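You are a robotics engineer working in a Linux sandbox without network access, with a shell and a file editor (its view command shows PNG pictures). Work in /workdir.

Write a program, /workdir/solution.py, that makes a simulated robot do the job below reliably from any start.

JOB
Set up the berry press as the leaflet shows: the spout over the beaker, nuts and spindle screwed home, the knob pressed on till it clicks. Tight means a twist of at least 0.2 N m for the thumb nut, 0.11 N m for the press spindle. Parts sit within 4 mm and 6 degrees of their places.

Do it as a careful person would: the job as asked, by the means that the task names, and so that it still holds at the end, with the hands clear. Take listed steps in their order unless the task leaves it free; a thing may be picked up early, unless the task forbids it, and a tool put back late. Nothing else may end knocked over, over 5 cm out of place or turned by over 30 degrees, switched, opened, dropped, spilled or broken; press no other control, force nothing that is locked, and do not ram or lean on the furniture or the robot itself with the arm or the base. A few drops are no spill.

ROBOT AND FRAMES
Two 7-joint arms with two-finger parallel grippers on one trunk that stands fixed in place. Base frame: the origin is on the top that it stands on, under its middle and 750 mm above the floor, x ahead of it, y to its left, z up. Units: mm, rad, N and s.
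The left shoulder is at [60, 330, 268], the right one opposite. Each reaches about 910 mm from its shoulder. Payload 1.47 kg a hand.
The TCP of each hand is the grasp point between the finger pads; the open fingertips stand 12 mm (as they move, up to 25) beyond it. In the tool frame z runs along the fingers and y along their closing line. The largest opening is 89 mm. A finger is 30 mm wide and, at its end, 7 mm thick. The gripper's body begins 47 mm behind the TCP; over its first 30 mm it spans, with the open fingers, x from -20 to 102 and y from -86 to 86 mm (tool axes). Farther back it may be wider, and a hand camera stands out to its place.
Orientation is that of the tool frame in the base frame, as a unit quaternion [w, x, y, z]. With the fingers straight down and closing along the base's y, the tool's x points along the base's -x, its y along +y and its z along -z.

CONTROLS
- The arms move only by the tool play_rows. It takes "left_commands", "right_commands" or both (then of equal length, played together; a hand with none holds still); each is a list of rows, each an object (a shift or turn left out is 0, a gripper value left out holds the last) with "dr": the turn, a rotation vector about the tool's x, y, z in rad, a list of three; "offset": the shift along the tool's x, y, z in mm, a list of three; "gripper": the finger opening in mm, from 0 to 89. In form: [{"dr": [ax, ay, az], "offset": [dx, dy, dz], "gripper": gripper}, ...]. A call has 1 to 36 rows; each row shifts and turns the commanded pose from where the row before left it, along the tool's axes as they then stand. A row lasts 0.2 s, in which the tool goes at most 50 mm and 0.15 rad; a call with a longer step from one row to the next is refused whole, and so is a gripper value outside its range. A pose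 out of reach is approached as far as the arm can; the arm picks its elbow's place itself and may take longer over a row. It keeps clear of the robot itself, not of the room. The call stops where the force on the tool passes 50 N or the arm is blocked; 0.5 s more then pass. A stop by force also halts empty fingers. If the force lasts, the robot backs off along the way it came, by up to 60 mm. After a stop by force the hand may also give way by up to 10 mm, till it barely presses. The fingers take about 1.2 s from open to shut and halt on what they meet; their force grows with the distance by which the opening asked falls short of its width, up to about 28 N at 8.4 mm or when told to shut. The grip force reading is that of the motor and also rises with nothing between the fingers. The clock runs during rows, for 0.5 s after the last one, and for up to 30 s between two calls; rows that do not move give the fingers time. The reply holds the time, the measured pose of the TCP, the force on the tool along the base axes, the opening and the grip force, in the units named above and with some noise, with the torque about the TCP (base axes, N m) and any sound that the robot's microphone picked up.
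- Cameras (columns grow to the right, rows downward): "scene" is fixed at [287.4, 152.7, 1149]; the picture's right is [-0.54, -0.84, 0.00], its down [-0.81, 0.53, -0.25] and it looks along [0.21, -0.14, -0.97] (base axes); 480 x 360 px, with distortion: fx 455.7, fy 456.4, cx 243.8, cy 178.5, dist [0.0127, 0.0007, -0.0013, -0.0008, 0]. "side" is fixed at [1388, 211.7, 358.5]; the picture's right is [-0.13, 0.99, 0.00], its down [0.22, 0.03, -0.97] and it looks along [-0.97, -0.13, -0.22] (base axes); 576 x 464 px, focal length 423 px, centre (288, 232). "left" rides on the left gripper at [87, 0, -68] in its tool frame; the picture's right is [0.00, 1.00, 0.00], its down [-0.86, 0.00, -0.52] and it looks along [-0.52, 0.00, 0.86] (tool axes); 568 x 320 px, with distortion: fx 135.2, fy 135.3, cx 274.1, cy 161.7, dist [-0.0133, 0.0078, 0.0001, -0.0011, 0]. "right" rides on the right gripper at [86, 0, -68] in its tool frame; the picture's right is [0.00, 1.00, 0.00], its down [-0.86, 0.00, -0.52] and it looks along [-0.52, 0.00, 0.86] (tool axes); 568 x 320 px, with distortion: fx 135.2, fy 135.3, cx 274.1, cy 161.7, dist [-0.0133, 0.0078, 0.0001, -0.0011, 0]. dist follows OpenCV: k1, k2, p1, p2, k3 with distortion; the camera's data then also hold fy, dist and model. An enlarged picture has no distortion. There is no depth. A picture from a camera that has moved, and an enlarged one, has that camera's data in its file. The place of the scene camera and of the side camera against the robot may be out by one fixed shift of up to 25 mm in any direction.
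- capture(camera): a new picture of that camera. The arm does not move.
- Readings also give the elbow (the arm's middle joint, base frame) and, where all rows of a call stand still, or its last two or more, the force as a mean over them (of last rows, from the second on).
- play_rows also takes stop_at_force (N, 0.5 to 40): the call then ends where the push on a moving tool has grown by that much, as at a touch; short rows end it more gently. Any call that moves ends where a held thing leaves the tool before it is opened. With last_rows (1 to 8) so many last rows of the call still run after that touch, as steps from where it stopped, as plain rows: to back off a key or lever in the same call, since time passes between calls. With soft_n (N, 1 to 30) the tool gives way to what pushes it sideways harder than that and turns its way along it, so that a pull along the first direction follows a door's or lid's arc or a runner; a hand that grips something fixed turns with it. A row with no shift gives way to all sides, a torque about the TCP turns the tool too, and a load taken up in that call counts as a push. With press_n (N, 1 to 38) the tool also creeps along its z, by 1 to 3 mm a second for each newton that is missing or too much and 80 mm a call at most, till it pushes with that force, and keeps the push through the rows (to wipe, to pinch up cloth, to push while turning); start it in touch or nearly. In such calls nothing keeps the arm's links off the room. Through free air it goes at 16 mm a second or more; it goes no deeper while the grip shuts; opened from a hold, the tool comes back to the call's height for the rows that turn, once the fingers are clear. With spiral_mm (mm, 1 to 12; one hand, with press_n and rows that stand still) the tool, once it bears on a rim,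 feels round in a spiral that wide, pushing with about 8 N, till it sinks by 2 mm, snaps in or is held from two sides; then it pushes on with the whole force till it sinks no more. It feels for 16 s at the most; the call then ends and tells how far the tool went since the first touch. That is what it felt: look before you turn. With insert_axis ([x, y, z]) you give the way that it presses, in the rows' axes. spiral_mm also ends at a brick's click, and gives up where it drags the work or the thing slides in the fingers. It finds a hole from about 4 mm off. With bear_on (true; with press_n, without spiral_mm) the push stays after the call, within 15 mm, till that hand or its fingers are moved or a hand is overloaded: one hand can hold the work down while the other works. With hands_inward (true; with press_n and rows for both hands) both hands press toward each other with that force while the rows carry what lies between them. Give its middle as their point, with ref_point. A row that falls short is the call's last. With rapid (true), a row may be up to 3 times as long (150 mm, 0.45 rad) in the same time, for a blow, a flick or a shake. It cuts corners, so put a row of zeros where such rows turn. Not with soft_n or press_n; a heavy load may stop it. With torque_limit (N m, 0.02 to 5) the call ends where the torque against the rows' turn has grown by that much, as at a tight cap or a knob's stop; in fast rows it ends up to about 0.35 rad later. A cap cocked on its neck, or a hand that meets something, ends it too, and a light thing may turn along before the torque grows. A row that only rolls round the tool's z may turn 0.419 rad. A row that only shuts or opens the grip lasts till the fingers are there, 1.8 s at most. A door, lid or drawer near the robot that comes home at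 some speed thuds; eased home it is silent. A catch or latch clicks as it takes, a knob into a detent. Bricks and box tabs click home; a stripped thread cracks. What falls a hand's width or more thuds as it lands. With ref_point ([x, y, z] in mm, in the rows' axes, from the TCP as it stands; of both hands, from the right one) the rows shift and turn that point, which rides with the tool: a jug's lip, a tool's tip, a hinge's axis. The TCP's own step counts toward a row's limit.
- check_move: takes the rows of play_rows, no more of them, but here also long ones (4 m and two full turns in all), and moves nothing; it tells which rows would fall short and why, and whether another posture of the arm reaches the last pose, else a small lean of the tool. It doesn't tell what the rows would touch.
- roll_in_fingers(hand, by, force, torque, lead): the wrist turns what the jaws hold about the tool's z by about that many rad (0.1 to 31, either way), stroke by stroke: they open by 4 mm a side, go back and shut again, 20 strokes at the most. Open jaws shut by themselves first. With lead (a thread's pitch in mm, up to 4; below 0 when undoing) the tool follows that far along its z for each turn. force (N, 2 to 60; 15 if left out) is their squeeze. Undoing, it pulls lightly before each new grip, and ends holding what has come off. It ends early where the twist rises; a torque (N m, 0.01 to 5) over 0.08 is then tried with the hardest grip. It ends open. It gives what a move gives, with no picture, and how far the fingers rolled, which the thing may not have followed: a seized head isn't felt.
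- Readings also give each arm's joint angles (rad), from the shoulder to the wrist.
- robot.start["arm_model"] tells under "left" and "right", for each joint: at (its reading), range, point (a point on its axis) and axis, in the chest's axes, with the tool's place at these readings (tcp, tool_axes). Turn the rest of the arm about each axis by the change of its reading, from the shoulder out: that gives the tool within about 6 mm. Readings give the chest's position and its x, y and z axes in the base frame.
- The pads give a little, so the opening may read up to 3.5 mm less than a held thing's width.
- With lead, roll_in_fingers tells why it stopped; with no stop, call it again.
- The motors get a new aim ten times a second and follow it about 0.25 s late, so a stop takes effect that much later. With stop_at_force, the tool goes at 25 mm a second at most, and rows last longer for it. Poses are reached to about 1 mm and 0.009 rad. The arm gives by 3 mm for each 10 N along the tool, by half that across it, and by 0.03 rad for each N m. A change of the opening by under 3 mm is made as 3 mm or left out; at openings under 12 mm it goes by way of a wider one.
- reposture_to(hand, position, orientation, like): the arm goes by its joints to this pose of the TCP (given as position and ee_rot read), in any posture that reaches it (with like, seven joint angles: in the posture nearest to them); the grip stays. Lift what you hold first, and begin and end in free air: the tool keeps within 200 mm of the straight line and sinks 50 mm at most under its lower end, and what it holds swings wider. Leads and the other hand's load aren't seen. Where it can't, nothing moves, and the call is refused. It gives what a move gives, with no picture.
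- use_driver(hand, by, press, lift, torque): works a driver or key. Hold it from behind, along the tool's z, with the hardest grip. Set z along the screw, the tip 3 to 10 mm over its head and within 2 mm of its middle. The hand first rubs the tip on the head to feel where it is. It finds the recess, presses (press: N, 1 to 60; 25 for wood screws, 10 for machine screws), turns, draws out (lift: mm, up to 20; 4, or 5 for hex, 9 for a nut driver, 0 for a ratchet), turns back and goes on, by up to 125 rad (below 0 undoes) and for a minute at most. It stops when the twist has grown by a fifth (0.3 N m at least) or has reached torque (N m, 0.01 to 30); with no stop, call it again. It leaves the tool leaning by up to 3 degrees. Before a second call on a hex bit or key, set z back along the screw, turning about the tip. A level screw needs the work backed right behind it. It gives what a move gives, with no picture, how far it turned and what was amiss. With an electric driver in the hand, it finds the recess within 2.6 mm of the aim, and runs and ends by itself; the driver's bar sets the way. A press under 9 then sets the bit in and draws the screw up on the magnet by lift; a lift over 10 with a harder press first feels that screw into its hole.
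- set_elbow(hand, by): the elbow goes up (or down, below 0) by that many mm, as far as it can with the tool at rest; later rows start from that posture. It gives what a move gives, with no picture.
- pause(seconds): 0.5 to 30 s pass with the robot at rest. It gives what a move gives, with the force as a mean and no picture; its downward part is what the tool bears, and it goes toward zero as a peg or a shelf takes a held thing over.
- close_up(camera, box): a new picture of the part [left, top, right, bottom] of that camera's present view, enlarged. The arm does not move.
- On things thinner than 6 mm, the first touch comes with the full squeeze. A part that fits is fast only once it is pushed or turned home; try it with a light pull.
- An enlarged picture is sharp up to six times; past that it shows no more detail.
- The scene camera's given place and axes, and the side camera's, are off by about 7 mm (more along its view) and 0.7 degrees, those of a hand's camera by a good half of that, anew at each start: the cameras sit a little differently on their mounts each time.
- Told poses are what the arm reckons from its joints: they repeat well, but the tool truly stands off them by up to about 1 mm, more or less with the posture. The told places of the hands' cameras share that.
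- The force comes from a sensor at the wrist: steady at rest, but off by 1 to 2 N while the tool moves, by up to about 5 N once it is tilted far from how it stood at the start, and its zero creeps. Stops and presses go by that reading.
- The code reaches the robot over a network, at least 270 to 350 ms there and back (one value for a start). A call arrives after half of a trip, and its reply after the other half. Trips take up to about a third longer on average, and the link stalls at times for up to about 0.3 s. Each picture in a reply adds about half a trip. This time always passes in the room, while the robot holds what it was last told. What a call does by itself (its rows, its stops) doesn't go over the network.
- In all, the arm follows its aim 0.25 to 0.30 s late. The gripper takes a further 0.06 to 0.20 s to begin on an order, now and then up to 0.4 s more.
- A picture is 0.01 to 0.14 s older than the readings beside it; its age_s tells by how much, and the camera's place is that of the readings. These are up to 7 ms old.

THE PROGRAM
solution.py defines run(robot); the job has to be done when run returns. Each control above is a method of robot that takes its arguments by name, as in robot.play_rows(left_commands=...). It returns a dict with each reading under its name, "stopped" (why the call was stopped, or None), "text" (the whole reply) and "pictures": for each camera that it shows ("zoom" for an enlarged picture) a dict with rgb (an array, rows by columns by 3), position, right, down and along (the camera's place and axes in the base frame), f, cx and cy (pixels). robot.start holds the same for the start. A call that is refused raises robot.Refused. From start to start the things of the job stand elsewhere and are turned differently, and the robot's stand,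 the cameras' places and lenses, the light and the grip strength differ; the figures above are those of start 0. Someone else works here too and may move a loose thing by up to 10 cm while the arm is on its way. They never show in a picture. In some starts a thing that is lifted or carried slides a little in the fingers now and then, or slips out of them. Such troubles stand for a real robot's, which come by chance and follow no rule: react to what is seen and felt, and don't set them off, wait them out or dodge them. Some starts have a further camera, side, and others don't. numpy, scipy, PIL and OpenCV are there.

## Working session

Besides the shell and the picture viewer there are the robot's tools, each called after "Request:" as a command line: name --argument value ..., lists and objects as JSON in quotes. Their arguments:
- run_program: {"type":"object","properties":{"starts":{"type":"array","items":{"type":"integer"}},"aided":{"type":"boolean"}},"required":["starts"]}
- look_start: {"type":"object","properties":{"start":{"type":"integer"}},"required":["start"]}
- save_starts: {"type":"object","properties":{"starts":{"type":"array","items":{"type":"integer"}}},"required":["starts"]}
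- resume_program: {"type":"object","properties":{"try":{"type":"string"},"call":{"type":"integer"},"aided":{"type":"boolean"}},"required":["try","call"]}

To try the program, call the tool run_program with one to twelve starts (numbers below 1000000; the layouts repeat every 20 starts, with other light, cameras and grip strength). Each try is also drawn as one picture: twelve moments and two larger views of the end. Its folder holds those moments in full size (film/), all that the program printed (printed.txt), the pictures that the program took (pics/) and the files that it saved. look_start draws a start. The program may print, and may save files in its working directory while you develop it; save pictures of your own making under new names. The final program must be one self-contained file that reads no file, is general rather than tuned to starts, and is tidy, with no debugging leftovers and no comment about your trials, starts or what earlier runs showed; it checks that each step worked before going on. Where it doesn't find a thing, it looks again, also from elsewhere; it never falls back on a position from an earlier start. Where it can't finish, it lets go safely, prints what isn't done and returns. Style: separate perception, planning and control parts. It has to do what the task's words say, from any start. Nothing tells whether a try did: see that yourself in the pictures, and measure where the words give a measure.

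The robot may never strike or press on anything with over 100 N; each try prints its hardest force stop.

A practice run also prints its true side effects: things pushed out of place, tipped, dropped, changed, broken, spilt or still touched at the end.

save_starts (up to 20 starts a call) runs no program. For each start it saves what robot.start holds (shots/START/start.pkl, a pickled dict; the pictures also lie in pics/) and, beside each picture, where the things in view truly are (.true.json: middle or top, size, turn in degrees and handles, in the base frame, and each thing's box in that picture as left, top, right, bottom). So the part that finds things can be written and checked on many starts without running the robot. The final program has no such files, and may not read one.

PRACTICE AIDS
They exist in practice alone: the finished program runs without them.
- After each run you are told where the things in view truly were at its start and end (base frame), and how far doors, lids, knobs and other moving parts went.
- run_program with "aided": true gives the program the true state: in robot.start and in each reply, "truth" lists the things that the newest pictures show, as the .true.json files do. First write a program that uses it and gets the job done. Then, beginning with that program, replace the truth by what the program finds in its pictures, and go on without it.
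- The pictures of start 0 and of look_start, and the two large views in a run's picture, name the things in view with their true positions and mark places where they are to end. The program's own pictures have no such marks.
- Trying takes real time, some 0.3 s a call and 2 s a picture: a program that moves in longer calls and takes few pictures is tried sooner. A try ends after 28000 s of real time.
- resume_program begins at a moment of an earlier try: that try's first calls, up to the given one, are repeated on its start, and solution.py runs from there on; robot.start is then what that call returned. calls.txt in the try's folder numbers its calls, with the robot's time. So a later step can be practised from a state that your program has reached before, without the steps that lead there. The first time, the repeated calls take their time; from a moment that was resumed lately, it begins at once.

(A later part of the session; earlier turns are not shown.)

```bash
cd /workdir && cat src/15_shapes.py src/17_things.py
```

```text
# ======================================================================================
# Geometry: outlines.  An outline is a function of the eye's place in a thing's own frame
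# that gives the points and tangents of the edges seen from there.
# ======================================================================================

MAT_TOP, MAT_HALF_LENGTH, MAT_FRONT, MAT_BACK = 12.0, 420.0, -230.0, 120.0
BOARD_TOP, DISH_FLOOR, DISH_RIM = 28.3, 72.0, 76.0
POST_OFFSET, POST_RADIUS, POST_SHOULDER, STUD_TOP = 88.0, 7.5, 161.6, 189.0
RECESS = vec(0, -94.6, 24.0)
BLOCK_PLACE, BLOCK_HEIGHT = vec(170, 65, MAT_TOP), 22.0
BEAM_THICKNESS = 14.0
THREAD_LENGTH, HEX_TOP, SPINDLE_LENGTH, HEX_CORNER = 50.0, 66.0, 77.0, 12.7


def curves(*pieces):
    return np.vstack([p[0] for p in pieces]), np.vstack([p[1] for p in pieces])


def only(piece, keep):
    return piece[0][keep], piece[1][keep]


def arc(centre, radius, count, middle=0.0, half=np.pi):
    angles = middle + half * ((np.arange(count) + 0.5) / count * 2 - 1)
    cos, sin = np.cos(angles), np.sin(angles)
    return centre + radius * np.c_[cos, sin, 0 * cos], np.c_[-sin, cos, 0 * cos]


def segment(a, b, count):
    shares = (np.arange(count)[:, None] + 0.5) / count
    return a + shares * (b - a), np.tile(unit(b - a), (count, 1))


def polygon(corners, count):
    return curves(*[segment(a, b, count) for a, b in zip(corners, np.roll(corners, -1, 0))])


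def facing(eye, contour):
    """The part of a level, anticlockwise contour whose wall faces the eye."""
    points, tangents = contour
    return only(contour, ((eye - points) * np.cross(tangents, Z)).sum(1) > 0)


def prism(eye, contour, bottom, top):
    """The upper and lower edges of a level contour drawn out from bottom to top."""
    upper, lower = (contour[0] + Z * top, contour[1]), (contour[0] + Z * bottom, contour[1])
    return curves(upper if eye[2] > top else facing(eye, upper), lower if eye[2] < bottom else facing(eye, lower))


def flanks(eye, a, b, radius, count):
    """The two silhouette lines of the cylinder from a to b."""
    axis = unit(b - a)
    out = eye - a - axis * ((eye - a) @ axis)
    lean = radius / max(np.linalg.norm(out), 1e-6)
    if lean >= 0.9:
        return np.zeros((0, 3)), np.zeros((0, 3))
    offsets = [radius * (lean * unit(out) + side * np.sqrt(1 - lean ** 2) * np.cross(axis, unit(out)))
               for side in (-1, 1)]
    return curves(*[segment(a + o, b + o, count) for o in offsets])


def drum(eye, radius, bottom, top, count):
    return curves(prism(eye, arc(0 * Z, radius, count), bottom, top),
                  flanks(eye, Z * bottom, Z * top, radius, max(int(count * (top - bottom) / radius / 9), 2)))


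def outside(eye, piece, *solids):
    """A piece of an outline without what the solids hide."""
    return only(piece, ~hidden_by(solids, eye, piece[0]))


def placed(outline, pose):
    """The outline of a thing that stands at a pose in another frame."""
    def in_frame(eye):
        points, tangents = outline(pose.inverse() @ eye)
        return pose @ points, tangents @ pose.R.T
    return in_frame


def stud_outline(eye):
    """A post's upper end; the origin is on the table under it."""
    shoulder = outside(eye, arc(Z * POST_SHOULDER, POST_RADIUS, 16), Solid.cylinder(4, (POST_SHOULDER, STUD_TOP)))
    return curves(shoulder, arc(Z * STUD_TOP, 3.0, 8),
                  flanks(eye, Z * 100, Z * 160, POST_RADIUS, 10), flanks(eye, Z * 168, Z * 186, 4.0, 6))


def studs_outline(eye):
    return curves(*[placed(stud_outline, Pose(X * x))(eye) for x in (-POST_OFFSET, POST_OFFSET)])


def dish_outline(eye):
    return curves(arc(Z * DISH_RIM, 67, 60), arc(Z * DISH_RIM, 63.1, 60))


def board_outline(eye):
    z = BOARD_TOP
    edges = curves(segment(vec(-100, -127, z), vec(100, -127, z), 24), segment(vec(-100, 77, z), vec(100, 77, z), 24),
                   segment(vec(-112, -115, z), vec(-112, 65, z), 20), segment(vec(112, -115, z), vec(112, 65, z), 20),
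                   arc(vec(0, RECESS[1], z), 24.1, 36))
    return outside(eye, edges, Solid.cylinder(70, (DISH_RIM - 12, DISH_RIM)))


def stand_outline(eye):
    """The bare stand: origin on the table under its spindle axis, posts along x, recess at -y."""
    return curves(board_outline(eye), dish_outline(eye), studs_outline(eye))


def block_outline(eye):
    square = polygon(20.0 * np.array([[1, 1, 0], [-1, 1, 0], [-1, -1, 0], [1, -1, 0]]), 12)
    return curves(prism(eye, square, 0, BLOCK_HEIGHT), arc(Z * BLOCK_HEIGHT, 7.35, 24))


def beaker_outline(eye):
    return curves(drum(eye, 23, 0, 40, 48), arc(Z * 40, 20, 48))


def pan_outline(eye):
    """The spout points along -y."""
    spout = outside(eye, flanks(eye, vec(0, -64, 8), vec(0, -91, 8), 4.5, 16), Solid.cylinder(62, (0, 24)))
    return curves(drum(eye, 62, 0, 24, 72), arc(Z * 24, 59, 72), spout)


def basket_outline(eye):
    return curves(drum(eye, 45, 3, 60, 64), arc(Z * 60, 42, 64))


def plate_outline(eye):
    disc = outside(eye, drum(eye, 40.5, 0, 5, 72), Solid.cylinder(11.5, (5, 35.7)))
    return curves(disc, arc(Z * 35.7, 11, 20), flanks(eye, Z * 13, Z * 35, 11, 6))


def beam_outline(eye):
    """The beam lies along x."""
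    angles = np.linspace(0.9, np.pi - 0.9, 12)
    boss = (np.c_[35.7 * np.cos(angles), 19.7 * np.sin(angles), 0 * angles],
            np.array([unit(vec(-35.7 * np.sin(a), 19.7 * np.cos(a), 0)) for a in angles]))
    half = curves(arc(X * POST_OFFSET, 12.7, 14, 0, np.pi / 2), segment(vec(86, 13, 0), vec(30, 13, 0), 14), boss,
                  segment(vec(-30, 13, 0), vec(-86, 13, 0), 14))
    holes = [arc(vec(x, 0, BEAM_THICKNESS), r, 16) for x, r in ((-POST_OFFSET, 4.4), (0, 7.1), (POST_OFFSET, 4.4))]
    return curves(prism(eye, curves(half, (-half[0], -half[1])), 0, BEAM_THICKNESS), *holes)


def nut_outline(eye):
    return curves(drum(eye, 13.85, 5, 16, 42), arc(Z * 16, 4.2, 18))


def knob_outline(eye):
    """One of the six lobes points along x."""
    star = curves(*[arc(18 * heading(a), 8.5, 12, a, 1.45) for a in all_round(6)])
    return outside(eye, prism(eye, star, 11.4, 26), Solid.cylinder(18, (11.4, 25.5)))


def spindle_outline(eye):
    """The origin is at the thread's tip, z runs to the pin, and a corner of the hexagon points along x."""
    corners = np.array([HEX_CORNER * heading(a) for a in all_round(6)])
    lit = ((eye - corners) * (corners + np.roll(corners, -1, 0))).sum(1) > 0
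    ridges = [segment(c + Z * THREAD_LENGTH, c + Z * HEX_TOP, 5) for c in corners[lit | np.roll(lit, 1)]]
    head = curves(prism(eye, polygon(corners, 6), THREAD_LENGTH, HEX_TOP), *ridges)
    shading = [flanks(eye, Z * 2, Z * (THREAD_LENGTH - 2), radius, 12) for radius in (2.0, 5.3)]
    ends = curves(*shading, facing(eye, arc(Z * 0.5, 5.2, 12)), flanks(eye, Z * HEX_TOP, Z * (SPINDLE_LENGTH - 1), 5, 5),
                  prism(eye, arc(0 * Z, 4.2, 14), SPINDLE_LENGTH, SPINDLE_LENGTH))
    pin, thread = Solid.cylinder(5, (HEX_TOP, SPINDLE_LENGTH)), Solid.cylinder(6, (0, THREAD_LENGTH))
    return curves(outside(eye, head, pin, thread),
                  outside(eye, ends, Solid.cylinder(HEX_CORNER - 1, (THREAD_LENGTH, HEX_TOP))))
# ======================================================================================
# Geometry: the hand, the parts and where they belong
# ======================================================================================

PAD_HALF_WIDTH = 15.0


def finger_reach(opening):
    """How far the fingertips stand beyond the TCP; they swing on 55 mm links."""
    return np.sqrt(55 ** 2 - (opening / 2 - 9) ** 2) - 30


def hand_solids(opening):
    """What hides things from the hand's own camera, in the tool frame."""
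    tip, inner = finger_reach(opening) + 1, opening / 2 - 0.5
    solids = [Solid.box((-38, 38), (-52, 52), (-150, -46))]
    for side in (-1, 1):
        solids += [Solid.box((-16, 16), (side * inner, side * (inner + 8.5)), (tip - 43, tip)),
                   Solid.box((-10, 10), (side * inner, side * (inner + 16)), (tip - 43, tip - 9)),
                   Solid.box((-19, 19), (side * inner, side * (inner + 22)), (-50, tip - 34)),
                   Solid.box((-14, 14), (0, side * (inner + 50)), (-70, tip - 50))]
    return solids


def hand_spheres(opening):
    """The room that the hand takes, in the tool frame."""
    tip, inner = finger_reach(opening), opening / 2
    spheres = [(92, 0, -87, 26), (60, 0, -115, 20), (-49, 0, -105, 25), (0, 0, -130, 42), (0, 0, -180, 46)]
    for side in (-1, 1):
        spheres += [(x, side * (inner + 3.5), tip - back, 3.5) for x in (-11.5, 0, 11.5) for back in (3.5, 14, 26, 38)]
        spheres += [(0, side * (inner + 7), tip - back, 8) for back in (16, 28)]
        spheres += [(0, side * (inner + 10), tip - 42, 15), (0, side * (inner / 2 + 36), -45, 17),
                    (0, side * (inner / 2 + 44), -62, 18), (0, side * 22, -80, 34)]
    return np.array(spheres, float)


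@dataclass
class Grip:
    """A way to hold a part: the tool's pose and the pads' contact in the part's frame."""
    pose: Pose
    contact: np.ndarray
    width: float
    opening: float
    cost: float


def grip_from_above(contact, floor, width, opening, azimuth=0.0, lean=0.0, cost=0.0):
    """floor is the height that the lowest corner of a finger goes down to."""
    R = looking_down(azimuth, np.radians(lean))
    tip_height = floor + PAD_HALF_WIDTH * abs(np.sin(np.radians(lean)))
    tip = contact + R[:, 2] * (tip_height - contact[2]) / R[2, 2]
    return Grip(Pose(tip - R[:, 2] * finger_reach(width), R), contact, width, opening, cost)


def grips_across(contact, floor, width, cost=0.0):
    """Grips from outside: straight or leaning, with a roomy or a tight opening."""
    return [grip_from_above(contact, floor, width, width + room, 0, lean, cost + abs(lean) / 12 + (room < 10))
            for lean in (0, 15, -15, 30, -30) for room in (15, 8)]


def grips_on_wall(radius, height, floor, angles):
    return [grip_from_above(radius * heading(a) + Z * height, floor, 5, 18, a + side * np.pi / 2)
            for a in angles for side in (-1, 1)]


def grips_on_lying(rest, contact, width, leans, azimuths=(0.0, np.pi), cost=0.0):
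    """Grips on a part that lies on its side, given in its own frame."""
    grips = [grip_from_above(rest @ contact, 1.5, width, width + room, azimuth, lean,
                             cost + abs(lean - leans[0]) / 12 + (room < 10))
             for azimuth in azimuths for lean in leans for room in (12, 7)]
    return [replace(grip, pose=rest.inverse() @ grip.pose, contact=contact) for grip in grips]


@dataclass(eq=False)
class Kind:
    """What is known of a thing.  Its frame stands at its foot, with z along its axis.

    symmetry tells in how many turns about z it looks the same, 0 for a round thing.
    rest is how it lies on the mat: its pose over an upright frame there, and the height of
    the edges that it then shows best from above.  plain is the support that its outline
    needs for a sighting.
    """
    name: str
    outline: Callable
    solids: list
    symmetry: int = 1
    grips: list = field(default_factory=list)
    rest: tuple = None
    plain: float = 0.6

    @property
    def turns(self):
        return all_round(self.symmetry or 24)

    @property
    def top_view(self):
        """Its edges from straight above as it rests."""
        return placed(self.outline, self.rest[0])(Z * 5000)

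    @property
    def radius(self):
        return np.linalg.norm(self.top_view[0][:, :2], axis=1).max()


UPRIGHT = Pose()
LYING = Pose((-38.3, 0, 5.97), turn(Y * np.radians(84.5)))

STAND = Kind("stand", stand_outline, [
    Solid.box((-112, 112), (-127, 77), (MAT_TOP, BOARD_TOP)), Solid.cylinder(40, (BOARD_TOP, 62)),
    Solid.cylinder(67, (62, DISH_FLOOR)), Solid.cylinder(67, (DISH_FLOOR, DISH_RIM), bore=63),
    *[Solid.cylinder(radius, (BOARD_TOP, top), x) for x in (-POST_OFFSET, POST_OFFSET)
      for radius, top in ((14, 36.5), (POST_RADIUS, POST_SHOULDER), (4, STUD_TOP))]],
    rest=(Pose(-Z * MAT_TOP), DISH_RIM - MAT_TOP), plain=0.45)
BLOCK = Kind("block", block_outline, [Solid.box((-20, 20), (-20, 20), (0, BLOCK_HEIGHT))], 4,
             rest=(UPRIGHT, BLOCK_HEIGHT))
BEAKER = Kind("beaker", beaker_outline, [Solid.cylinder(23, (0, 40), bore=20)], 0,
              grips_across(Z * 30, 16, 45), (UPRIGHT, 40), 0.45)
PAN = Kind("pan", pan_outline,
           [Solid.cylinder(62, (0, 24), bore=59), Solid.cylinder(62, (0, 3)), Solid.box((-5, 5), (-92, -62), (3, 13))],
           1, grips_on_wall(59.6, 17, 10, np.radians(np.arange(-60, 241, 15))), (UPRIGHT, 24))
BASKET = Kind("basket", basket_outline, [Solid.cylinder(45, (0, 60), bore=42), Solid.cylinder(45, (0, 42))], 0,
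              grips_on_wall(42.1, 52, 45.5, [0]), (UPRIGHT, 60))
PLATE = Kind("plate", plate_outline, [Solid.cylinder(40.5, (0, 5)), Solid.cylinder(11, (5, 35.7))], 0,
             grips_across(Z * 26, 14, 21.6), (UPRIGHT, 5))
BEAM = Kind("beam", beam_outline,
            [Solid.box((-101, 101), (-13, 13), (0, BEAM_THICKNESS)), Solid.cylinder(20, (0, BEAM_THICKNESS))], 2,
            grips_across(Z * 7, 1.5, 39.3) + grips_across(vec(-50, 0, 7), 1.5, 25.6, 3)
            + grips_across(vec(50, 0, 7), 1.5, 25.6, 3), (UPRIGHT, BEAM_THICKNESS))
NUT = Kind("thumb nut", nut_outline, [Solid.cylinder(14, (0, 16))], 0, grips_across(Z * 10.5, 3, 26.8), (UPRIGHT, 16))
SPINDLE = Kind("spindle", spindle_outline,
               [Solid.cylinder(6, (0, SPINDLE_LENGTH)), Solid.cylinder(HEX_CORNER, (THREAD_LENGTH, HEX_TOP))], 6,
               grips_on_lying(LYING, Z * 58, 24.9, (0, 15, -15, 30, -30))
               + grips_on_lying(LYING, Z * 68, 24.9, (0, 15, -15), cost=2)
               + grips_on_lying(LYING, Z * 29, 11.8, (0, 15, -15), cost=1), (LYING, 11), 0.45)
KNOB = Kind("knob", knob_outline, [Solid.cylinder(26, (0, 26))], 6,
            grips_across(Z * 19, 10, 51.9), (UPRIGHT, 26), 0.42)
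SPINDLE_SIDE_GRIPS = grips_on_lying(LYING, Z * 58, 24.9, (-18, -10, -25), [0.0])
SPINDLE_TOP_GRIPS = [grip_from_above(Z * 58, 48, 21.6, 40, np.pi / 2)]

MAT = Solid.box((-MAT_HALF_LENGTH - 100, MAT_HALF_LENGTH + 100), (MAT_FRONT - 100, MAT_BACK + 100), (-20, MAT_TOP))
BEHIND_THE_MAT = [Solid(Pose((10, 222, 132), turn(X * -0.53)), (240, 3, 154)),  # the leaflet
                  Solid.box((250, 600), (150, 500), (0, 200))]


@dataclass(eq=False)
class Thing:
    """A thing in the room; pose is None while its place isn't known."""
    kind: Kind
    pose: Pose = None

    @property
    def solids(self):
        return [] if self.pose is None else [solid.at(self.pose) for solid in self.kind.solids]


@dataclass(eq=False)
class Seat:
    """Where a part is to be set down, in the frame of the thing that takes it.

    entry is the height above that place at which the two may first touch.  grips are those
    that may bring the part there, and turns are its turns about its z that will do.
    """
    base: Thing
    place: Pose
    entry: float
    grips: list
    turns: np.ndarray = field(default_factory=lambda: all_round(24))

    @property
    def pose(self):
        return self.base.pose @ self.place

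    def nearest(self, pose):
        """The seated pose that is turned most like the given one."""
        spin = (self.pose.inverse() @ pose).yaw
        return self.pose.turned(spin if len(self.turns) > 2 else min(self.turns, key=lambda a: abs(wrap(a - spin))))


class Workplace:
    """All that is known of the things on the table."""

    def __init__(self):
        self.stand, self.block = Thing(STAND), Thing(BLOCK)
        self.parts = [Thing(kind) for kind in (PAN, BASKET, PLATE, BEAM, KNOB, SPINDLE, NUT, NUT, BEAKER)]
        self.robot_solids = []

    def all_of(self, kind):
        return [part for part in self.parts if part.kind is kind]

    def solids(self, *without):
        things = [self.stand, self.block, *self.parts]
        return [solid for thing in things if thing not in without for solid in thing.solids]

    def obstacles(self, *without):
        return self.solids(*without) + self.robot_solids + [solid.at(self.stand.pose) for solid in BEHIND_THE_MAT]
```

```bash
cd /workdir && cat src/20_fit.py src/25_find.py
```

```text
# ======================================================================================
# Perception: pictures, and the fitting of known outlines to their edges
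# ======================================================================================


def camera_pose(picture):
    u, _, vt = np.linalg.svd(np.array([picture[k] for k in ("right", "down", "along")], float).T)
    return Pose(picture["position"], u @ vt)


class View:
    """An enlarged (hence undistorted) picture with its camera.

    mount corrects the told camera pose.  blockers are solids that hide what lies behind them.
    """

    def __init__(self, picture, mount=None, blockers=()):
        self.told = camera_pose(picture)
        self.camera = self.told @ (mount or Pose())
        self.f = float(picture["f"])
        self.centre = np.array([picture["cx"], picture["cy"]], float)
        rgb = np.asarray(picture["rgb"])[..., :3].astype(np.float32)
        self.size = np.array(rgb.shape[1::-1])
        self.blockers = list(blockers)
        self.smooth(16 * np.sqrt(rgb + 4), 0.8)

    def smooth(self, tone, blur):
        self.tone = cv2.GaussianBlur(tone, (0, 0), blur)
        self.grain = max(float(np.median(edge_tensor(self.tone)[2])) ** 0.5, 0.3)
        self._fields = {}

    def blurred(self, blur):
        view = copy.copy(self)
        view.smooth(self.tone, blur)
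        return view

    def behind(self, solids):
        """The same view with more things in the way."""
        view = copy.copy(self)
        view.blockers = self.blockers + solids
        return view

    def project(self, points):
        local = (points - self.camera.p) @ self.camera.R
        return local[..., :2] / np.maximum(local[..., 2:], 1.0) * self.f + self.centre

    def scale(self, point):
        """Pixels per millimetre at a point."""
        return self.f / max((point - self.camera.p) @ self.camera.R[:, 2], 1.0)

    def inside(self, pixels, border=3):
        return ((pixels > border) & (pixels < self.size - 1 - border)).all(-1)

    def shows(self, points):
        seen = self.inside(self.project(points))
        return seen & ~hidden_by(self.blockers, self.camera.p, points) if seen.any() else seen

    def normals(self, points, tangents):
        along = self.project(points + 0.05 * tangents) - self.project(points)
        along /= np.linalg.norm(along, axis=-1, keepdims=True) + 1e-12
        return np.stack([along[..., 1], -along[..., 0]], -1)

    def field(self, blur):
        blur = round(blur * 2) / 2
        if blur not in self._fields:
            self._fields[blur] = edge_field(cv2.GaussianBlur(self.tone, (0, 0), blur) if blur else self.tone)
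        return self._fields[blur]


def sample(image, pixels):
    """Bilinear samples of an image at a two-dimensional array of pixels."""
    if pixels.size == 0:
        return np.zeros(pixels.shape[:2] + image.shape[2:], np.float32)
    pixels = np.clip(pixels, -10, 10000).astype(np.float32)
    return cv2.remap(image, pixels[..., 0], pixels[..., 1], cv2.INTER_LINEAR, borderMode=cv2.BORDER_REPLICATE)


def edge_tensor(image):
    gx = cv2.Sobel(image, cv2.CV_32F, 1, 0, scale=1 / 8)
    gy = cv2.Sobel(image, cv2.CV_32F, 0, 1, scale=1 / 8)
    return (gx * gx - gy * gy).sum(2), 2 * (gx * gy).sum(2), (gx * gx + gy * gy).sum(2)


def edge_field(image, valid=None):
    """Edges as doubled-angle vectors, whose length levels off at 1 on clear edges."""
    c, s, energy = edge_tensor(image)
    floor = 9 * float(np.median(energy if valid is None else energy[valid])) + 0.2
    return np.dstack([c, s]) / (energy + floor)[..., None]


def doubled(normals):
    return np.stack([normals[..., 0] ** 2 - normals[..., 1] ** 2, 2 * normals[..., 0] * normals[..., 1]], -1)


def placed_outline(outline, pose, view):
    """The points and tangents of an outline that a view shows, in the part's own frame."""
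    eye = pose.inverse() @ view.camera.p
    points, tangents = outline(eye)
    end_on = np.abs(((points - eye) * tangents).sum(1)) > 0.9 * np.linalg.norm(points - eye, axis=1)
    return only((points, tangents), view.shows(pose @ points) & ~end_on)


def search(views, outline, pose, spans, spins=(0.0,), step=1.0):
    """The best match among a grid of shifts along a pose's own axes and a list of spins about its z."""
    ticks = [np.arange(-round(span / step), round(span / step) + 1) * step for span in spans]
    shifts = np.stack(np.meshgrid(*ticks), -1).reshape(-1, 3) @ pose.R.T
    scores = np.zeros((len(spins), len(shifts)))
    for view in views:
        edges = view.field(np.clip(0.55 * step * view.scale(pose.p) - 0.5, 0, 5))
        for k, spin in enumerate(spins):
            turned = pose.turned(spin)
            points, tangents = placed_outline(outline, turned, view)
            pixels = view.project(turned @ points + shifts[:, None])
            normals = view.normals(turned @ points, tangents @ turned.R.T)
            scores[k] += ((sample(edges, pixels) * doubled(normals)).sum(-1) * view.inside(pixels)).sum(1)
    spin, shift = np.unravel_index(scores.argmax(), scores.shape)
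    return pose.turned(spins[spin]).shifted(shifts[shift])


@dataclass
class Matches:
    """Outline points, each with the edge pixel found for it along its normal."""
    view: View
    points: np.ndarray
    pixels: np.ndarray
    normals: np.ndarray
    weights: np.ndarray

    def misses(self, pose):
        return ((self.view.project(pose @ self.points) - self.pixels) * self.normals).sum(1)


def match(view, outline, pose, window):
    points, tangents = placed_outline(outline, pose, view)
    pixels = view.project(pose @ points)
    normals = view.normals(pose @ points, tangents @ pose.R.T)
    if len(points) == 0:
        return Matches(view, points, pixels, normals, np.zeros(0))
    offsets = np.arange(-window - 1, window + 1.1, 0.5)
    across = pixels[:, None] + offsets[:, None] * normals[:, None]
    along = np.stack([-normals[:, 1], normals[:, 0]], -1)[:, None]
    profile = sum(sample(view.tone, across + k * along) for k in (-3, -1.5, 0, 1.5, 3)) / 5
    slope = np.linalg.norm(profile[:, 2:] - profile[:, :-2], axis=2)
    before, here, after = slope[:, :-2], slope[:, 1:-1], slope[:, 2:]
    offsets = offsets[2:-2]
    merit = ((here > before) & (here >= after)) * np.sqrt(here) * np.exp(-(offsets / window) ** 2)
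    pick = np.arange(len(points)), merit.argmax(1)
    a, b, c = before[pick], here[pick], after[pick]
    found = merit.max(1) > 0
    offset = np.where(found, offsets[pick[1]] + 0.25 * (a - c) / np.minimum(a - 2 * b + c, -1e-6), 0)
    weights = found * b ** 2 / (b ** 2 + (2.5 * view.grain) ** 2)
    return Matches(view, points, pixels + offset[:, None] * normals, normals, weights)


def solve(matches, pose, prior, freedom, tolerance, mount=None, mount_freedom=np.zeros(6)):
    """Robust least squares for a part's pose and, if wanted, for the camera's mount.

    freedom holds the expected size of the three shifts and three turns from prior, in the
    part's own axes; 0 holds one fixed.
    """
    spread = np.r_[freedom, mount_freedom]
    for _ in range(6):
        rows, misses, weights = [], [], []
        for m in matches:
            if mount is not None:
                m.view.camera = m.view.told @ mount
            camera = m.view.camera
            local = camera.inverse() @ (pose @ m.points)
            depth = np.maximum(local[:, 2:], 1.0)
            pull = m.view.f / depth * np.c_[m.normals, -(m.normals * local[:, :2] / depth).sum(1)]
            on_part = pull @ camera.R.T @ pose.R
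            rows.append(np.c_[on_part, np.cross(m.points, on_part), -pull, -np.cross(local, pull)])
            misses.append(m.misses(pose))
            weights.append(m.weights)
        J, r = np.vstack(rows) * spread, np.concatenate(misses)
        w = np.concatenate(weights) / (1 + (r / tolerance) ** 2) ** 2
        offs = [prior.inverse() @ pose, mount or Pose()]
        strayed = np.concatenate([np.r_[o.p, turn_of(o.R)] for o in offs])
        strayed = np.divide(strayed, spread, out=np.zeros(12), where=spread > 0)
        step = -np.linalg.solve(J.T @ (J * w[:, None]) + np.eye(12), J.T @ (w * r) + strayed) * spread
        pose = pose.nudged(step[:6])
        if mount is not None:
            mount = mount.nudged(step[6:])
    for m in matches:
        if mount is not None:
            m.view.camera = m.view.told @ mount
    return pose, mount


def support(views, outline, pose):
    """The share of an outline's visible points that lie on an edge of their own direction."""
    votes = []
    for view in views:
        points, tangents = placed_outline(outline, pose, view)
        normals = view.normals(pose @ points, tangents @ pose.R.T)
        edges = sample(view.field(max(0.25 * view.scale(pose.p), 0.5)), view.project(pose @ points)[None])[0]
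        votes += list((edges * doubled(normals)).sum(1))
    return float(np.mean(votes)) if len(votes) >= 25 else 0.0


def refine(views, outline, pose, freedom, windows=(6, 4, 3, 2, 2)):
    """Settles an outline on the nearest edges; gives the pose and its support."""
    prior = pose
    for window in windows:
        matches = [match(view, outline, pose, window) for view in views]
        pose, _ = solve(matches, pose, prior, freedom, window / 3)
    return pose, support(views, outline, pose)
# ======================================================================================
# Perception: finding things, and telling exactly where they are
# ======================================================================================

CELL = 1.5


def locate(views, outline, pose, frame, freedom, spans, spins=(0.0,)):
    """Fits an outline near a pose; gives the fitted pose and its support.

    freedom (see solve), the spans of the search along each axis and its spins about z
    are all meant in the given frame.
    """
    inner = frame.inverse() @ pose
    outline = placed(outline, inner)
    views = [view for view in views if len(placed_outline(outline, frame, view)[0])]
    if not views:
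        return pose, 0.0
    frame, score = refine(views, outline, search(views, outline, frame, spans, spins), freedom)
    return frame @ inner, score


def spins_for(kind, sweep):
    """Spins in steps of 1.5 mm at a thing's rim, as far as sweep mm either way."""
    return np.arange(-sweep, sweep + 0.1, 1.5) / kind.radius if kind.symmetry else [0.0]


def rests_on_mat(kind, pose):
    footing = pose @ kind.rest[0].inverse()
    return abs(footing.p[2] - MAT_TOP) < 4 and footing.tilt < 0.1


def locate_part(views, kind, pose):
    """Fits a part that lies or stands near a pose; gives the fitted pose, or None."""
    frame = Pose(np.mean([solid.at(pose).pose.p for solid in kind.solids], 0))
    lift, lean = (0.5, 0.003) if rests_on_mat(kind, pose) else (1.0, 0.01)
    freedom = (4, 4, lift, lean, lean, 0.1 * bool(kind.symmetry))
    pose, score = locate(views, kind.outline, pose, frame, freedom, (5, 5, 0), spins_for(kind, 6))
    return pose, score


def locate_in_hand(view, kind, pose, grip, tool, turned_over):
    """Fits a held part.  It may have slid down between the pads, and so also aside once it is turned over."""
    frame = Pose.upright(pose @ grip.contact, bearing(np.cross(tool.R[:, 1], Z)))
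    aside, lean = (3.0, 0.02) if turned_over else (0.4, 0.006)
    freedom = (aside, 1, 4, 0.006, lean, 0.02 * bool(kind.symmetry))
    return locate([view], kind.outline, pose, frame, freedom, (2 + 2 * aside, 2, 10), spins_for(kind, 3))


def locate_seat(view, seat):
    """How far a view has a seat from where it is taken to be, as a motion in the base frame."""
    mouth = seat.place.p + Z * seat.entry

    def landmarks(eye):
        edges = seat.base.kind.outline(eye)
        return only(edges, np.abs(edges[0][:, 2] - mouth[2]) < 55)

    base = seat.base.pose
    pose, score = locate([view], landmarks, base, Pose(base @ mouth), (1.5, 1.5, 0.5, 0, 0, 0.01), (3, 3, 0))
    return pose @ base.inverse() if score > 0.35 else Pose()


def footprint(view, height):
    """The first and the last cell of the part of a level plane that a view takes in."""
    rays = np.c_[(view.size * [[0, 0], [0, 1], [1, 0], [1, 1]] - view.centre) / view.f, np.ones(4)] @ view.camera.R.T
    descent = np.maximum(-rays[:, 2:], 0.55 * np.linalg.norm(rays, axis=1, keepdims=True))
    cells = ((view.camera.p + rays * (view.camera.p[2] - height) / descent)[:, :2] / CELL).astype(int)
    return cells.min(0), cells.max(0)


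def level_edges(views, height):
    """The views' edges laid onto a level plane; gives the number of the first cell, and the cells."""
    bounds = np.array([footprint(view, height) for view in views])
    first = bounds[:, 0].min(0)
    shape = (bounds[:, 1].max(0) - first)[::-1]
    total, count = np.zeros((*shape, 2), np.float32), np.zeros(shape, np.float32)
    for view, (low, high) in zip(views, bounds):
        xs, ys = np.meshgrid(np.arange(low[0], high[0]) * CELL, np.arange(low[1], high[1]) * CELL)
        points = np.dstack([xs, ys, np.full(xs.shape, height)])
        pixels = view.project(points)
        valid = view.inside(pixels, 4)
        image = sample(cv2.GaussianBlur(view.tone, (0, 0), 0.4 * CELL * view.scale(points[valid].mean(0))), pixels)
        part = np.s_[low[1] - first[1]:high[1] - first[1], low[0] - first[0]:high[0] - first[0]]
        total[part] += edge_field(image, valid) * valid[..., None]
        count[part] += valid
    return first, cv2.GaussianBlur(total / np.maximum(count, 1)[..., None], (0, 0), 0.6)


def template(points, tangents, half):
    cells = np.round(points / CELL).astype(int) + half
    image = np.zeros((2 * half + 1, 2 * half + 1, 2), np.float32)
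    np.add.at(image, (cells[:, 1], cells[:, 0]), doubled(np.cross(tangents, Z)) / len(points))
    return image


def candidates(views, kind, solids, count):
    """The poses, clear of the solids, in which a thing's level edges best match those in the views."""
    rest, level = kind.rest
    first, edges = level_edges(views, MAT_TOP + level)
    points, tangents = kind.top_view
    points, tangents = only((points, tangents), (np.abs(points[:, 2] - level) < 8) & (np.abs(tangents[:, 2]) < 0.5))
    half = int(np.linalg.norm(points[:, :2], axis=1).max() / CELL) + 2
    edges = np.pad(edges, ((half, half), (half, half), (0, 0)))
    looks_round = np.abs((points * tangents).sum(1)).max() < 0.1
    yaws = [0.0] if looks_round else np.arange(0, 2 * np.pi / (1 if rest.tilt > 0.1 else kind.symmetry), 3 / half)
    scores, best_yaws = -np.inf, 0.0
    for yaw in yaws:
        R = turn(Z * yaw)
        score = cv2.matchTemplate(edges, template(points @ R.T, tangents @ R.T, half), cv2.TM_CCORR)
        scores, best_yaws = np.maximum(scores, score), np.where(score > scores, yaw, best_yaws)
    rows, columns = np.nonzero((scores == cv2.dilate(scores, np.ones((13, 13)))) & (scores > 0.4 * scores.max()))
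    spots = np.c_[(np.c_[columns, rows] + first) * CELL, np.full(len(rows), MAT_TOP)]
    room = np.min([np.full(len(spots), np.inf)] + [solid.distance(spots + 2 * Z) for solid in solids], 0)
    free = np.nonzero(room > kind.solids[0].half[:2].min() - 4)[0]
    for k in free[np.argsort(-scores[rows[free], columns[free]])][:count]:
        pose = Pose.upright(spots[k], best_yaws[rows[k], columns[k]]) @ rest
        if looks_round and kind.symmetry:
            near = [view for view in views if len(placed_outline(kind.outline, pose, view)[0])]
            pose = search(near, kind.outline, pose, (2, 2, 0), all_round(120), 2.0)
        yield pose


def best_sighting(sightings, kind):
    pose, score = max(sightings, key=lambda sighting: sighting[1], default=(None, 0.0))
    return pose if score > kind.plain else None


def find_stand(view):
    """The stand's pose, or None."""
    poses = [search([view], stand_outline, pose, (6, 6, 12), (-0.02, 0, 0.02), 1.5)
             for pose in candidates([view], STAND, [], 3)]
    freedom = (5, 5, 10, 0.01, 0.01, 0.03)
    return best_sighting([refine([view], stand_outline, pose, freedom, (3, 2, 2)) for pose in poses], STAND)


def find_part(views, part, workplace):
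    """A part's pose: where it was, or else wherever the views show one of its kind; or None."""
    kind, others = part.kind, workplace.solids(part)
    views = [view.behind(others) for view in views]
    there = part.pose and best_sighting([locate_part(views, kind, part.pose)], kind)
    return there or best_sighting([locate_part(views, kind, pose) for pose in candidates(views, kind, others, 4)], kind)


def calibrate(views, stands):
    """The stand's pose, the hand camera's true place against its told one, and their support.

    views show the stand from several sides, and stands are its poses as each has them.
    """
    matches = [match(view, stand_outline, stand, 2) for view, stand in zip(views, stands)]
    prior = Pose.upright(np.mean([stand.p for stand in stands], 0) * [1, 1, 0], stands[0].yaw)
    freedom, mount_freedom = (20, 20, 0, 0, 0, 0.05), (4, 4, 6, 0.007, 0.007, 0.007)
    stand, mount = prior, Pose()
    for tolerance in (50, 10, 3, 1):
        stand, mount = solve(matches, stand, prior, freedom, tolerance, mount, mount_freedom)
    for window in (3, 2):
        matches = [match(view, stand_outline, stand, window) for view in views]
        stand, mount = solve(matches, stand, prior, freedom, window / 3, mount, mount_freedom)
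    return stand, mount, min(support([view], stand_outline, stand) for view in views)
```

```bash
cd /workdir && cat src/30_plan.py src/40_control.py
```

```text
# ======================================================================================
# Planning: which grip, and in which posture
# ======================================================================================

TRAVEL_HEIGHT = 330.0
STRAIGHT_RISE = 90.0
LAST_LOOK = 40.0
WRIST_LIMIT = 2.95
EASY = 5.0


class Arm:
    """The kinematics of one arm, and the room that its links take."""

    def __init__(self, model, chest):
        self.given = np.array(model["at"], float)
        self.limits = np.array(model["range"], float)
        self.points = chest @ model["point"]
        self.axes = np.array([unit(chest.R @ axis) for axis in np.array(model["axis"], float)])
        self.tool = chest @ Pose(model["tcp"], np.array(model["tool_axes"], float).T)
        self.shoulder = self.points[0]
        self.sense = np.sign(self.axes[0][2])
        self.span = np.linalg.norm(self.points[3] - self.shoulder) + np.linalg.norm(self.points[5] - self.points[3])

    def forward(self, joints):
        """The tool's pose, and a point and the axis of each joint."""
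        moved, points, axes = Pose(), [], []
        for point, axis, angle in zip(self.points, self.axes, joints - self.given):
            points.append(moved @ point)
            axes.append(moved.R @ axis)
            R = turn(axis * angle)
            moved = moved @ Pose(point - R @ point, R)
        return moved @ self.tool, np.array(points), np.array(axes)

    def posture(self, pose):
        """The joint angles with the elbow up that reach a pose with some room to spare, or None."""
        wrist = pose.p - 270 * pose.R[:, 2]
        if np.linalg.norm(wrist - self.shoulder) > self.span + 80:
            return None
        out = bearing(wrist - self.shoulder)
        roll = wrap(out - bearing(np.cross(Z, pose.R[:, 1])))
        joints = np.array([self.sense * out, 0.3, 0, 1.3, 0, 1.4, self.sense * roll])
        for _ in range(30):
            tool, points, axes = self.forward(joints)
            error = np.r_[(pose.p - tool.p) / 300, turn_of(pose.R @ tool.R.T), -0.3 * joints[2]]
            if np.abs(error).max() < 5e-4:
                joints[6] = wrap(joints[6])
                stretch = np.linalg.norm(points[5] - self.shoulder)
                return joints if abs(joints[6]) < WRIST_LIMIT and stretch < self.span - 6 and joints[3] > 0.4 else None
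            J = np.vstack([np.cross(axes, tool.p - points).T / 300, axes.T, 0.3 * np.eye(7)[2]])
            step = J.T @ np.linalg.solve(J @ J.T + 1e-4 * np.eye(7), error)
            joints = joints + step * min(1, 0.5 / np.abs(step).max())
            joints[:6] = np.clip(joints[:6], self.limits[:6, 0] + 0.1, self.limits[:6, 1] - 0.1)
        return None

    def spheres(self, joints):
        """The upper arm bulges to its right near the shoulder; the elbow and the wrist bulge to the left."""
        _, points, axes = self.forward(joints)
        along = unit(points[2] - points[1])
        centres = [points[1] + s * along - side * axes[1] for s, side in ((0, 95), (55, 95), (105, 95), (105, 40))]
        centres += [points[1] + s * along for s in (160, 225, 290)]
        centres += [points[3] + share * (points[5] - points[3]) for share in np.linspace(0, 1, 6)]
        centres += [points[3] + 60 * axes[3], points[5] + 60 * axes[5], points[6]]
        return np.c_[centres, np.full(len(centres), 50.0)]


@dataclass
class Visit:
    """A pose near the table, with the pose at travel height from which the arm goes down to it."""
    pose: Pose
    hover: Pose
    joints: np.ndarray
    cost: float


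@dataclass
class Transfer:
    seat: Seat
    grip: Grip
    pick: Visit
    place: Visit
    cost: float


class Planner:
    def __init__(self, arm, workplace):
        self.arm, self.workplace = arm, workplace

    def hover(self, pose):
        """A pose at travel height over the given one, drawn in toward the shoulder as far as need be."""
        inward = heading(bearing(self.arm.shoulder - pose.p))
        for pull in range(0, 200, 25):
            hover = pose.at_height(max(TRAVEL_HEIGHT, pose.p[2])).shifted(pull * inward)
            joints = self.arm.posture(hover)
            if joints is not None:
                return hover, joints
        return None, None

    def crowding(self, pose, opening, obstacles):
        """The cost of the hand's nearness to things on its way straight down to a pose."""
        hand = spheres_at(pose, hand_spheres(opening))
        if MAT.at(self.workplace.stand.pose).gap(hand) < 0.5:
            return np.inf
        swept = np.vstack([hand + [0, 0, rise, 0] for rise in (0, 15, 35, 60, STRAIGHT_RISE, 140)])
        gaps = np.array([solid.gap(swept) for solid in obstacles])
        return 4 * np.exp(-gaps / 7).sum() if gaps.min() > 1 else np.inf

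    def visit(self, pose, cost, obstacles):
        """Adds the cost of the arm's posture; None where the arm can't go there."""
        postures = [self.arm.posture(pose.shifted(Z * rise)) for rise in (0, STRAIGHT_RISE)]
        if any(joints is None for joints in postures):
            return None
        hover, joints = self.hover(pose)
        if hover is None or abs(joints[6] - postures[0][6]) > 1.5:
            return None
        links = np.vstack([self.arm.spheres(q) for q in (*postures, joints)])
        gaps = np.array([solid.gap(links) for solid in obstacles])
        if gaps.min() < -15:
            return None
        stretch = np.exp((0.7 - min(q[3] for q in postures)) / 0.12)
        return Visit(pose, hover, joints, cost + np.exp(-gaps / 8).sum() + stretch + 0.08 * postures[0][6] ** 2)

    def best_visit(self, poses, opening, obstacles, extra=lambda pose: 0.0):
        costs = [self.crowding(pose, opening, obstacles) for pose in poses]
        ranked = [(cost + extra(pose), pose) for cost, pose in zip(costs, poses) if cost < np.inf]
        best = None
        for cost, pose in sorted(ranked, key=lambda entry: entry[0]):
            if best is not None and cost >= best.cost:
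                break
            visit = self.visit(pose, cost, obstacles)
            if visit is not None and (best is None or visit.cost < best.cost):
                best = visit
        return best

    def best_pick(self, part, start, grip):
        solids = self.workplace.solids(part)

        def blindness(pose):
            eye = pose @ vec(87, 0, -68) + Z * LAST_LOOK
            points = start @ part.kind.outline(start.inverse() @ eye)[0][::4]
            return 4 * hidden_by(solids, eye, points).mean()

        poses = [start.turned(angle) @ grip.pose for angle in part.kind.turns]
        poses = [pose for pose in poses if pose.R[2, 2] < -0.75 and abs(pose.R[2, 1]) < 0.3]
        return self.best_visit(poses, grip.opening, self.workplace.obstacles(part), blindness)

    def best_place(self, part, seat, grip):
        poses = [seat.pose.turned(angle) @ grip.pose for angle in seat.turns]
        return self.best_visit(poses, grip.opening, self.workplace.obstacles(part))

    def transfer(self, part, start, seat):
        """The cheapest way to take a part from a pose to a seat, or None."""
        best = None
        for grip in sorted(seat.grips, key=lambda grip: grip.cost):
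            if best is not None and grip.cost + 0.5 * best.place.cost >= best.cost:
                break
            pick = self.best_pick(part, start, grip)
            place = pick and self.best_place(part, seat, grip)
            if place and (best is None or grip.cost + pick.cost + place.cost < best.cost):
                best = Transfer(seat, grip, pick, place, grip.cost + pick.cost + place.cost)
        return best

    def free_spots(self, part):
        """Spots on the mat, in the stand's frame: the roomiest first."""
        spots = np.array([vec(x, y, MAT_TOP) for x in (250, -250, 310, -310, 200, -200) for y in (-70, -20, -130)])
        room = np.min([solid.distance(self.workplace.stand.pose @ spots) for solid in self.workplace.obstacles(part)], 0)
        return [spots[k] for k in np.argsort(-np.minimum(room, 115), kind="stable") if room[k] > 105]

    def stopover(self, part, seat):
        """A transfer to a free spot on the mat from which the part goes on to its seat with ease, or None."""
        stand, rest = self.workplace.stand, part.kind.rest[0]
        for spot in self.free_spots(part)[:3]:
            outward = bearing(stand.pose @ spot - self.arm.shoulder) - stand.pose.yaw
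            for yaw in outward + np.array([0, 1, -1, 2, -2]):
                stop = Seat(stand, Pose.upright(spot, yaw) @ rest, 0, part.kind.grips, [0.0])
                onward = self.transfer(part, stop.pose, seat)
                there = onward and onward.cost < EASY and self.transfer(part, part.pose, stop)
                if there:
                    return there
        return None

    def next_transfer(self, part, seat):
        """Straight to the seat, unless a stopover on the mat is much easier."""
        direct = self.transfer(part, part.pose, seat)
        if direct is not None and direct.pick.cost < EASY:
            return direct
        detour = self.stopover(part, seat)
        return detour if direct is None or (detour and detour.pick.cost + 3 < direct.pick.cost) else direct

    def lookout(self, point, azimuth=None, height=TRAVEL_HEIGHT):
        """A pose and a posture from which the hand's camera sees a point from above."""
        outward = bearing(point - self.arm.shoulder)
        if azimuth is None or abs(wrap(azimuth - outward)) > 2.6:
            azimuth = outward
        return self.hover(Pose(point - 30 * heading(azimuth), looking_down(azimuth)).at_height(height))
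# ======================================================================================
# Control: one hand, with its camera and its senses
# ======================================================================================

ROWS_PER_CALL = 36
ROW_SHIFT, ROW_TURN, ROW_ROLL = 40.0, 0.14, 0.4
SMALLEST_BOX = 96
EMPTY_GRIP = 2.5


class Mishap(Exception):
    """A step went wrong in a way that another attempt may mend."""


class Hand:
    """aim is the pose that the arm was last told to take, pose the one that it reports."""

    def __init__(self, robot, side):
        self.robot, self.side = robot, side
        self.sounds = []
        self.read(robot.start)
        self.aim = self.pose
        self.lens = robot.start["pictures"][side]
        self.camera_places = [self.pose.inverse() @ camera_pose(self.lens)]

    def read(self, reply):
        w, x, y, z = reply[f"{self.side}_ee_rot"]
        self.pose = Pose(reply[f"{self.side}_position"], Rotation.from_quat([x, y, z, w]).as_matrix())
        self.force = np.array(reply.get(f"{self.side}_mean force", reply[f"{self.side}_ft_force"]), float)
        self.torque = np.array(reply[f"{self.side}_ft_torque"], float)
        self.opening = float(reply[f"{self.side}_gripper_width"])
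        self.joints = np.array(reply[f"{self.side}_joint angles"], float)
        if reply.get("heard"):
            self.sounds.append(str(reply["heard"]))
        return reply["stopped"]

    def play(self, poses, opening=None, **options):
        """Leads the tool through poses, one a row; gives why it stopped early, or None."""
        for first in range(0, len(poses), ROWS_PER_CALL):
            path = [self.aim, *poses[first:first + ROWS_PER_CALL]]
            steps = [before.inverse() @ after for before, after in zip(path, path[1:])]
            rows = [{"offset": step.p.tolist(), "dr": turn_of(step.R).tolist()} for step in steps]
            if opening is not None:
                rows[0]["gripper"] = float(opening)
            stopped = self.read(self.robot.play_rows(**{f"{self.side}_commands": rows}, **options))
            self.aim = self.pose if stopped else path[-1]
            if stopped:
                return stopped
        return None

    def line_to(self, target, step):
        distance, angle = self.aim.gap(target)
        count = max(int(np.ceil(max(distance / step, angle / ROW_TURN))), 1)
        return [self.aim.toward(target, (k + 1) / count) for k in range(count)]

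    def move(self, target, step=ROW_SHIFT, opening=None):
        """Goes straight to a pose through free air, and eases in."""
        path = self.line_to(target, step)
        last_but_one = ([self.aim] + path)[-2]
        stopped = self.play(path[:-1] + [last_but_one.toward(target, 0.8), target, target], opening)
        if stopped:
            raise Mishap(f"a move was cut short: {stopped}")

    def feel(self, target, force, step):
        """Goes toward a pose till the push has grown by force; tells whether it touched."""
        aim = self.aim
        stopped = self.play(self.line_to(target, step), stop_at_force=force)
        if stopped and "force" not in stopped:
            raise Mishap(f"a move was cut short: {stopped}")
        if stopped:
            way = target.p - aim.p
            self.aim = aim.toward(target, np.clip((self.pose.p - aim.p) @ way / (way @ way + 1e-9), 0, 1))
        return bool(stopped)

    def travel(self, target, joints):
        """Goes by the joints to a pose at travel height, and into the given posture."""
        x, y, z, w = Rotation.from_matrix(target.R).as_quat().tolist()
        try:
            stopped = self.read(self.robot.reposture_to(hand=self.side, position=target.p.tolist(),
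                                                        orientation=[w, x, y, z], like=joints.tolist()))
        except self.robot.Refused:
            self.move(target)
            return
        self.aim = self.pose if stopped else target
        if stopped:
            raise Mishap(f"a move was cut short: {stopped}")

    def set_opening(self, opening):
        self.play([self.aim], opening)

    @property
    def camera_place(self):
        """The told place of the camera in the tool frame, averaged over the noisy readings."""
        return Pose(np.mean([place.p for place in self.camera_places], 0),
                    Rotation.from_matrix([place.R for place in self.camera_places]).mean().as_matrix())

    def photograph(self, points):
        """An enlarged picture that takes in the points.  The aim is set to where the tool then stood."""
        local = (self.pose @ self.camera_place).inverse() @ points
        pixels = local[:, :2] / np.maximum(local[:, 2:], 10) * self.lens["f"] + [self.lens["cx"], self.lens["cy"]]
        whole = np.array(np.shape(self.lens["rgb"])[1::-1])
        low, high = np.clip(pixels.min(0), 0, whole), np.clip(pixels.max(0), 0, whole)
        size = whole * max(((high - low) / whole).max(), SMALLEST_BOX / whole[0])
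        corner = np.clip((low + high - size) / 2, 0, whole - size)
        box = [int(round(edge)) for edge in (*corner, *(corner + size))]
        picture = self.robot.close_up(camera=self.side, box=box)["pictures"]["zoom"]
        self.camera_places.append(self.pose.inverse() @ camera_pose(picture))
        self.aim = camera_pose(picture) @ self.camera_place.inverse()
        return picture
```

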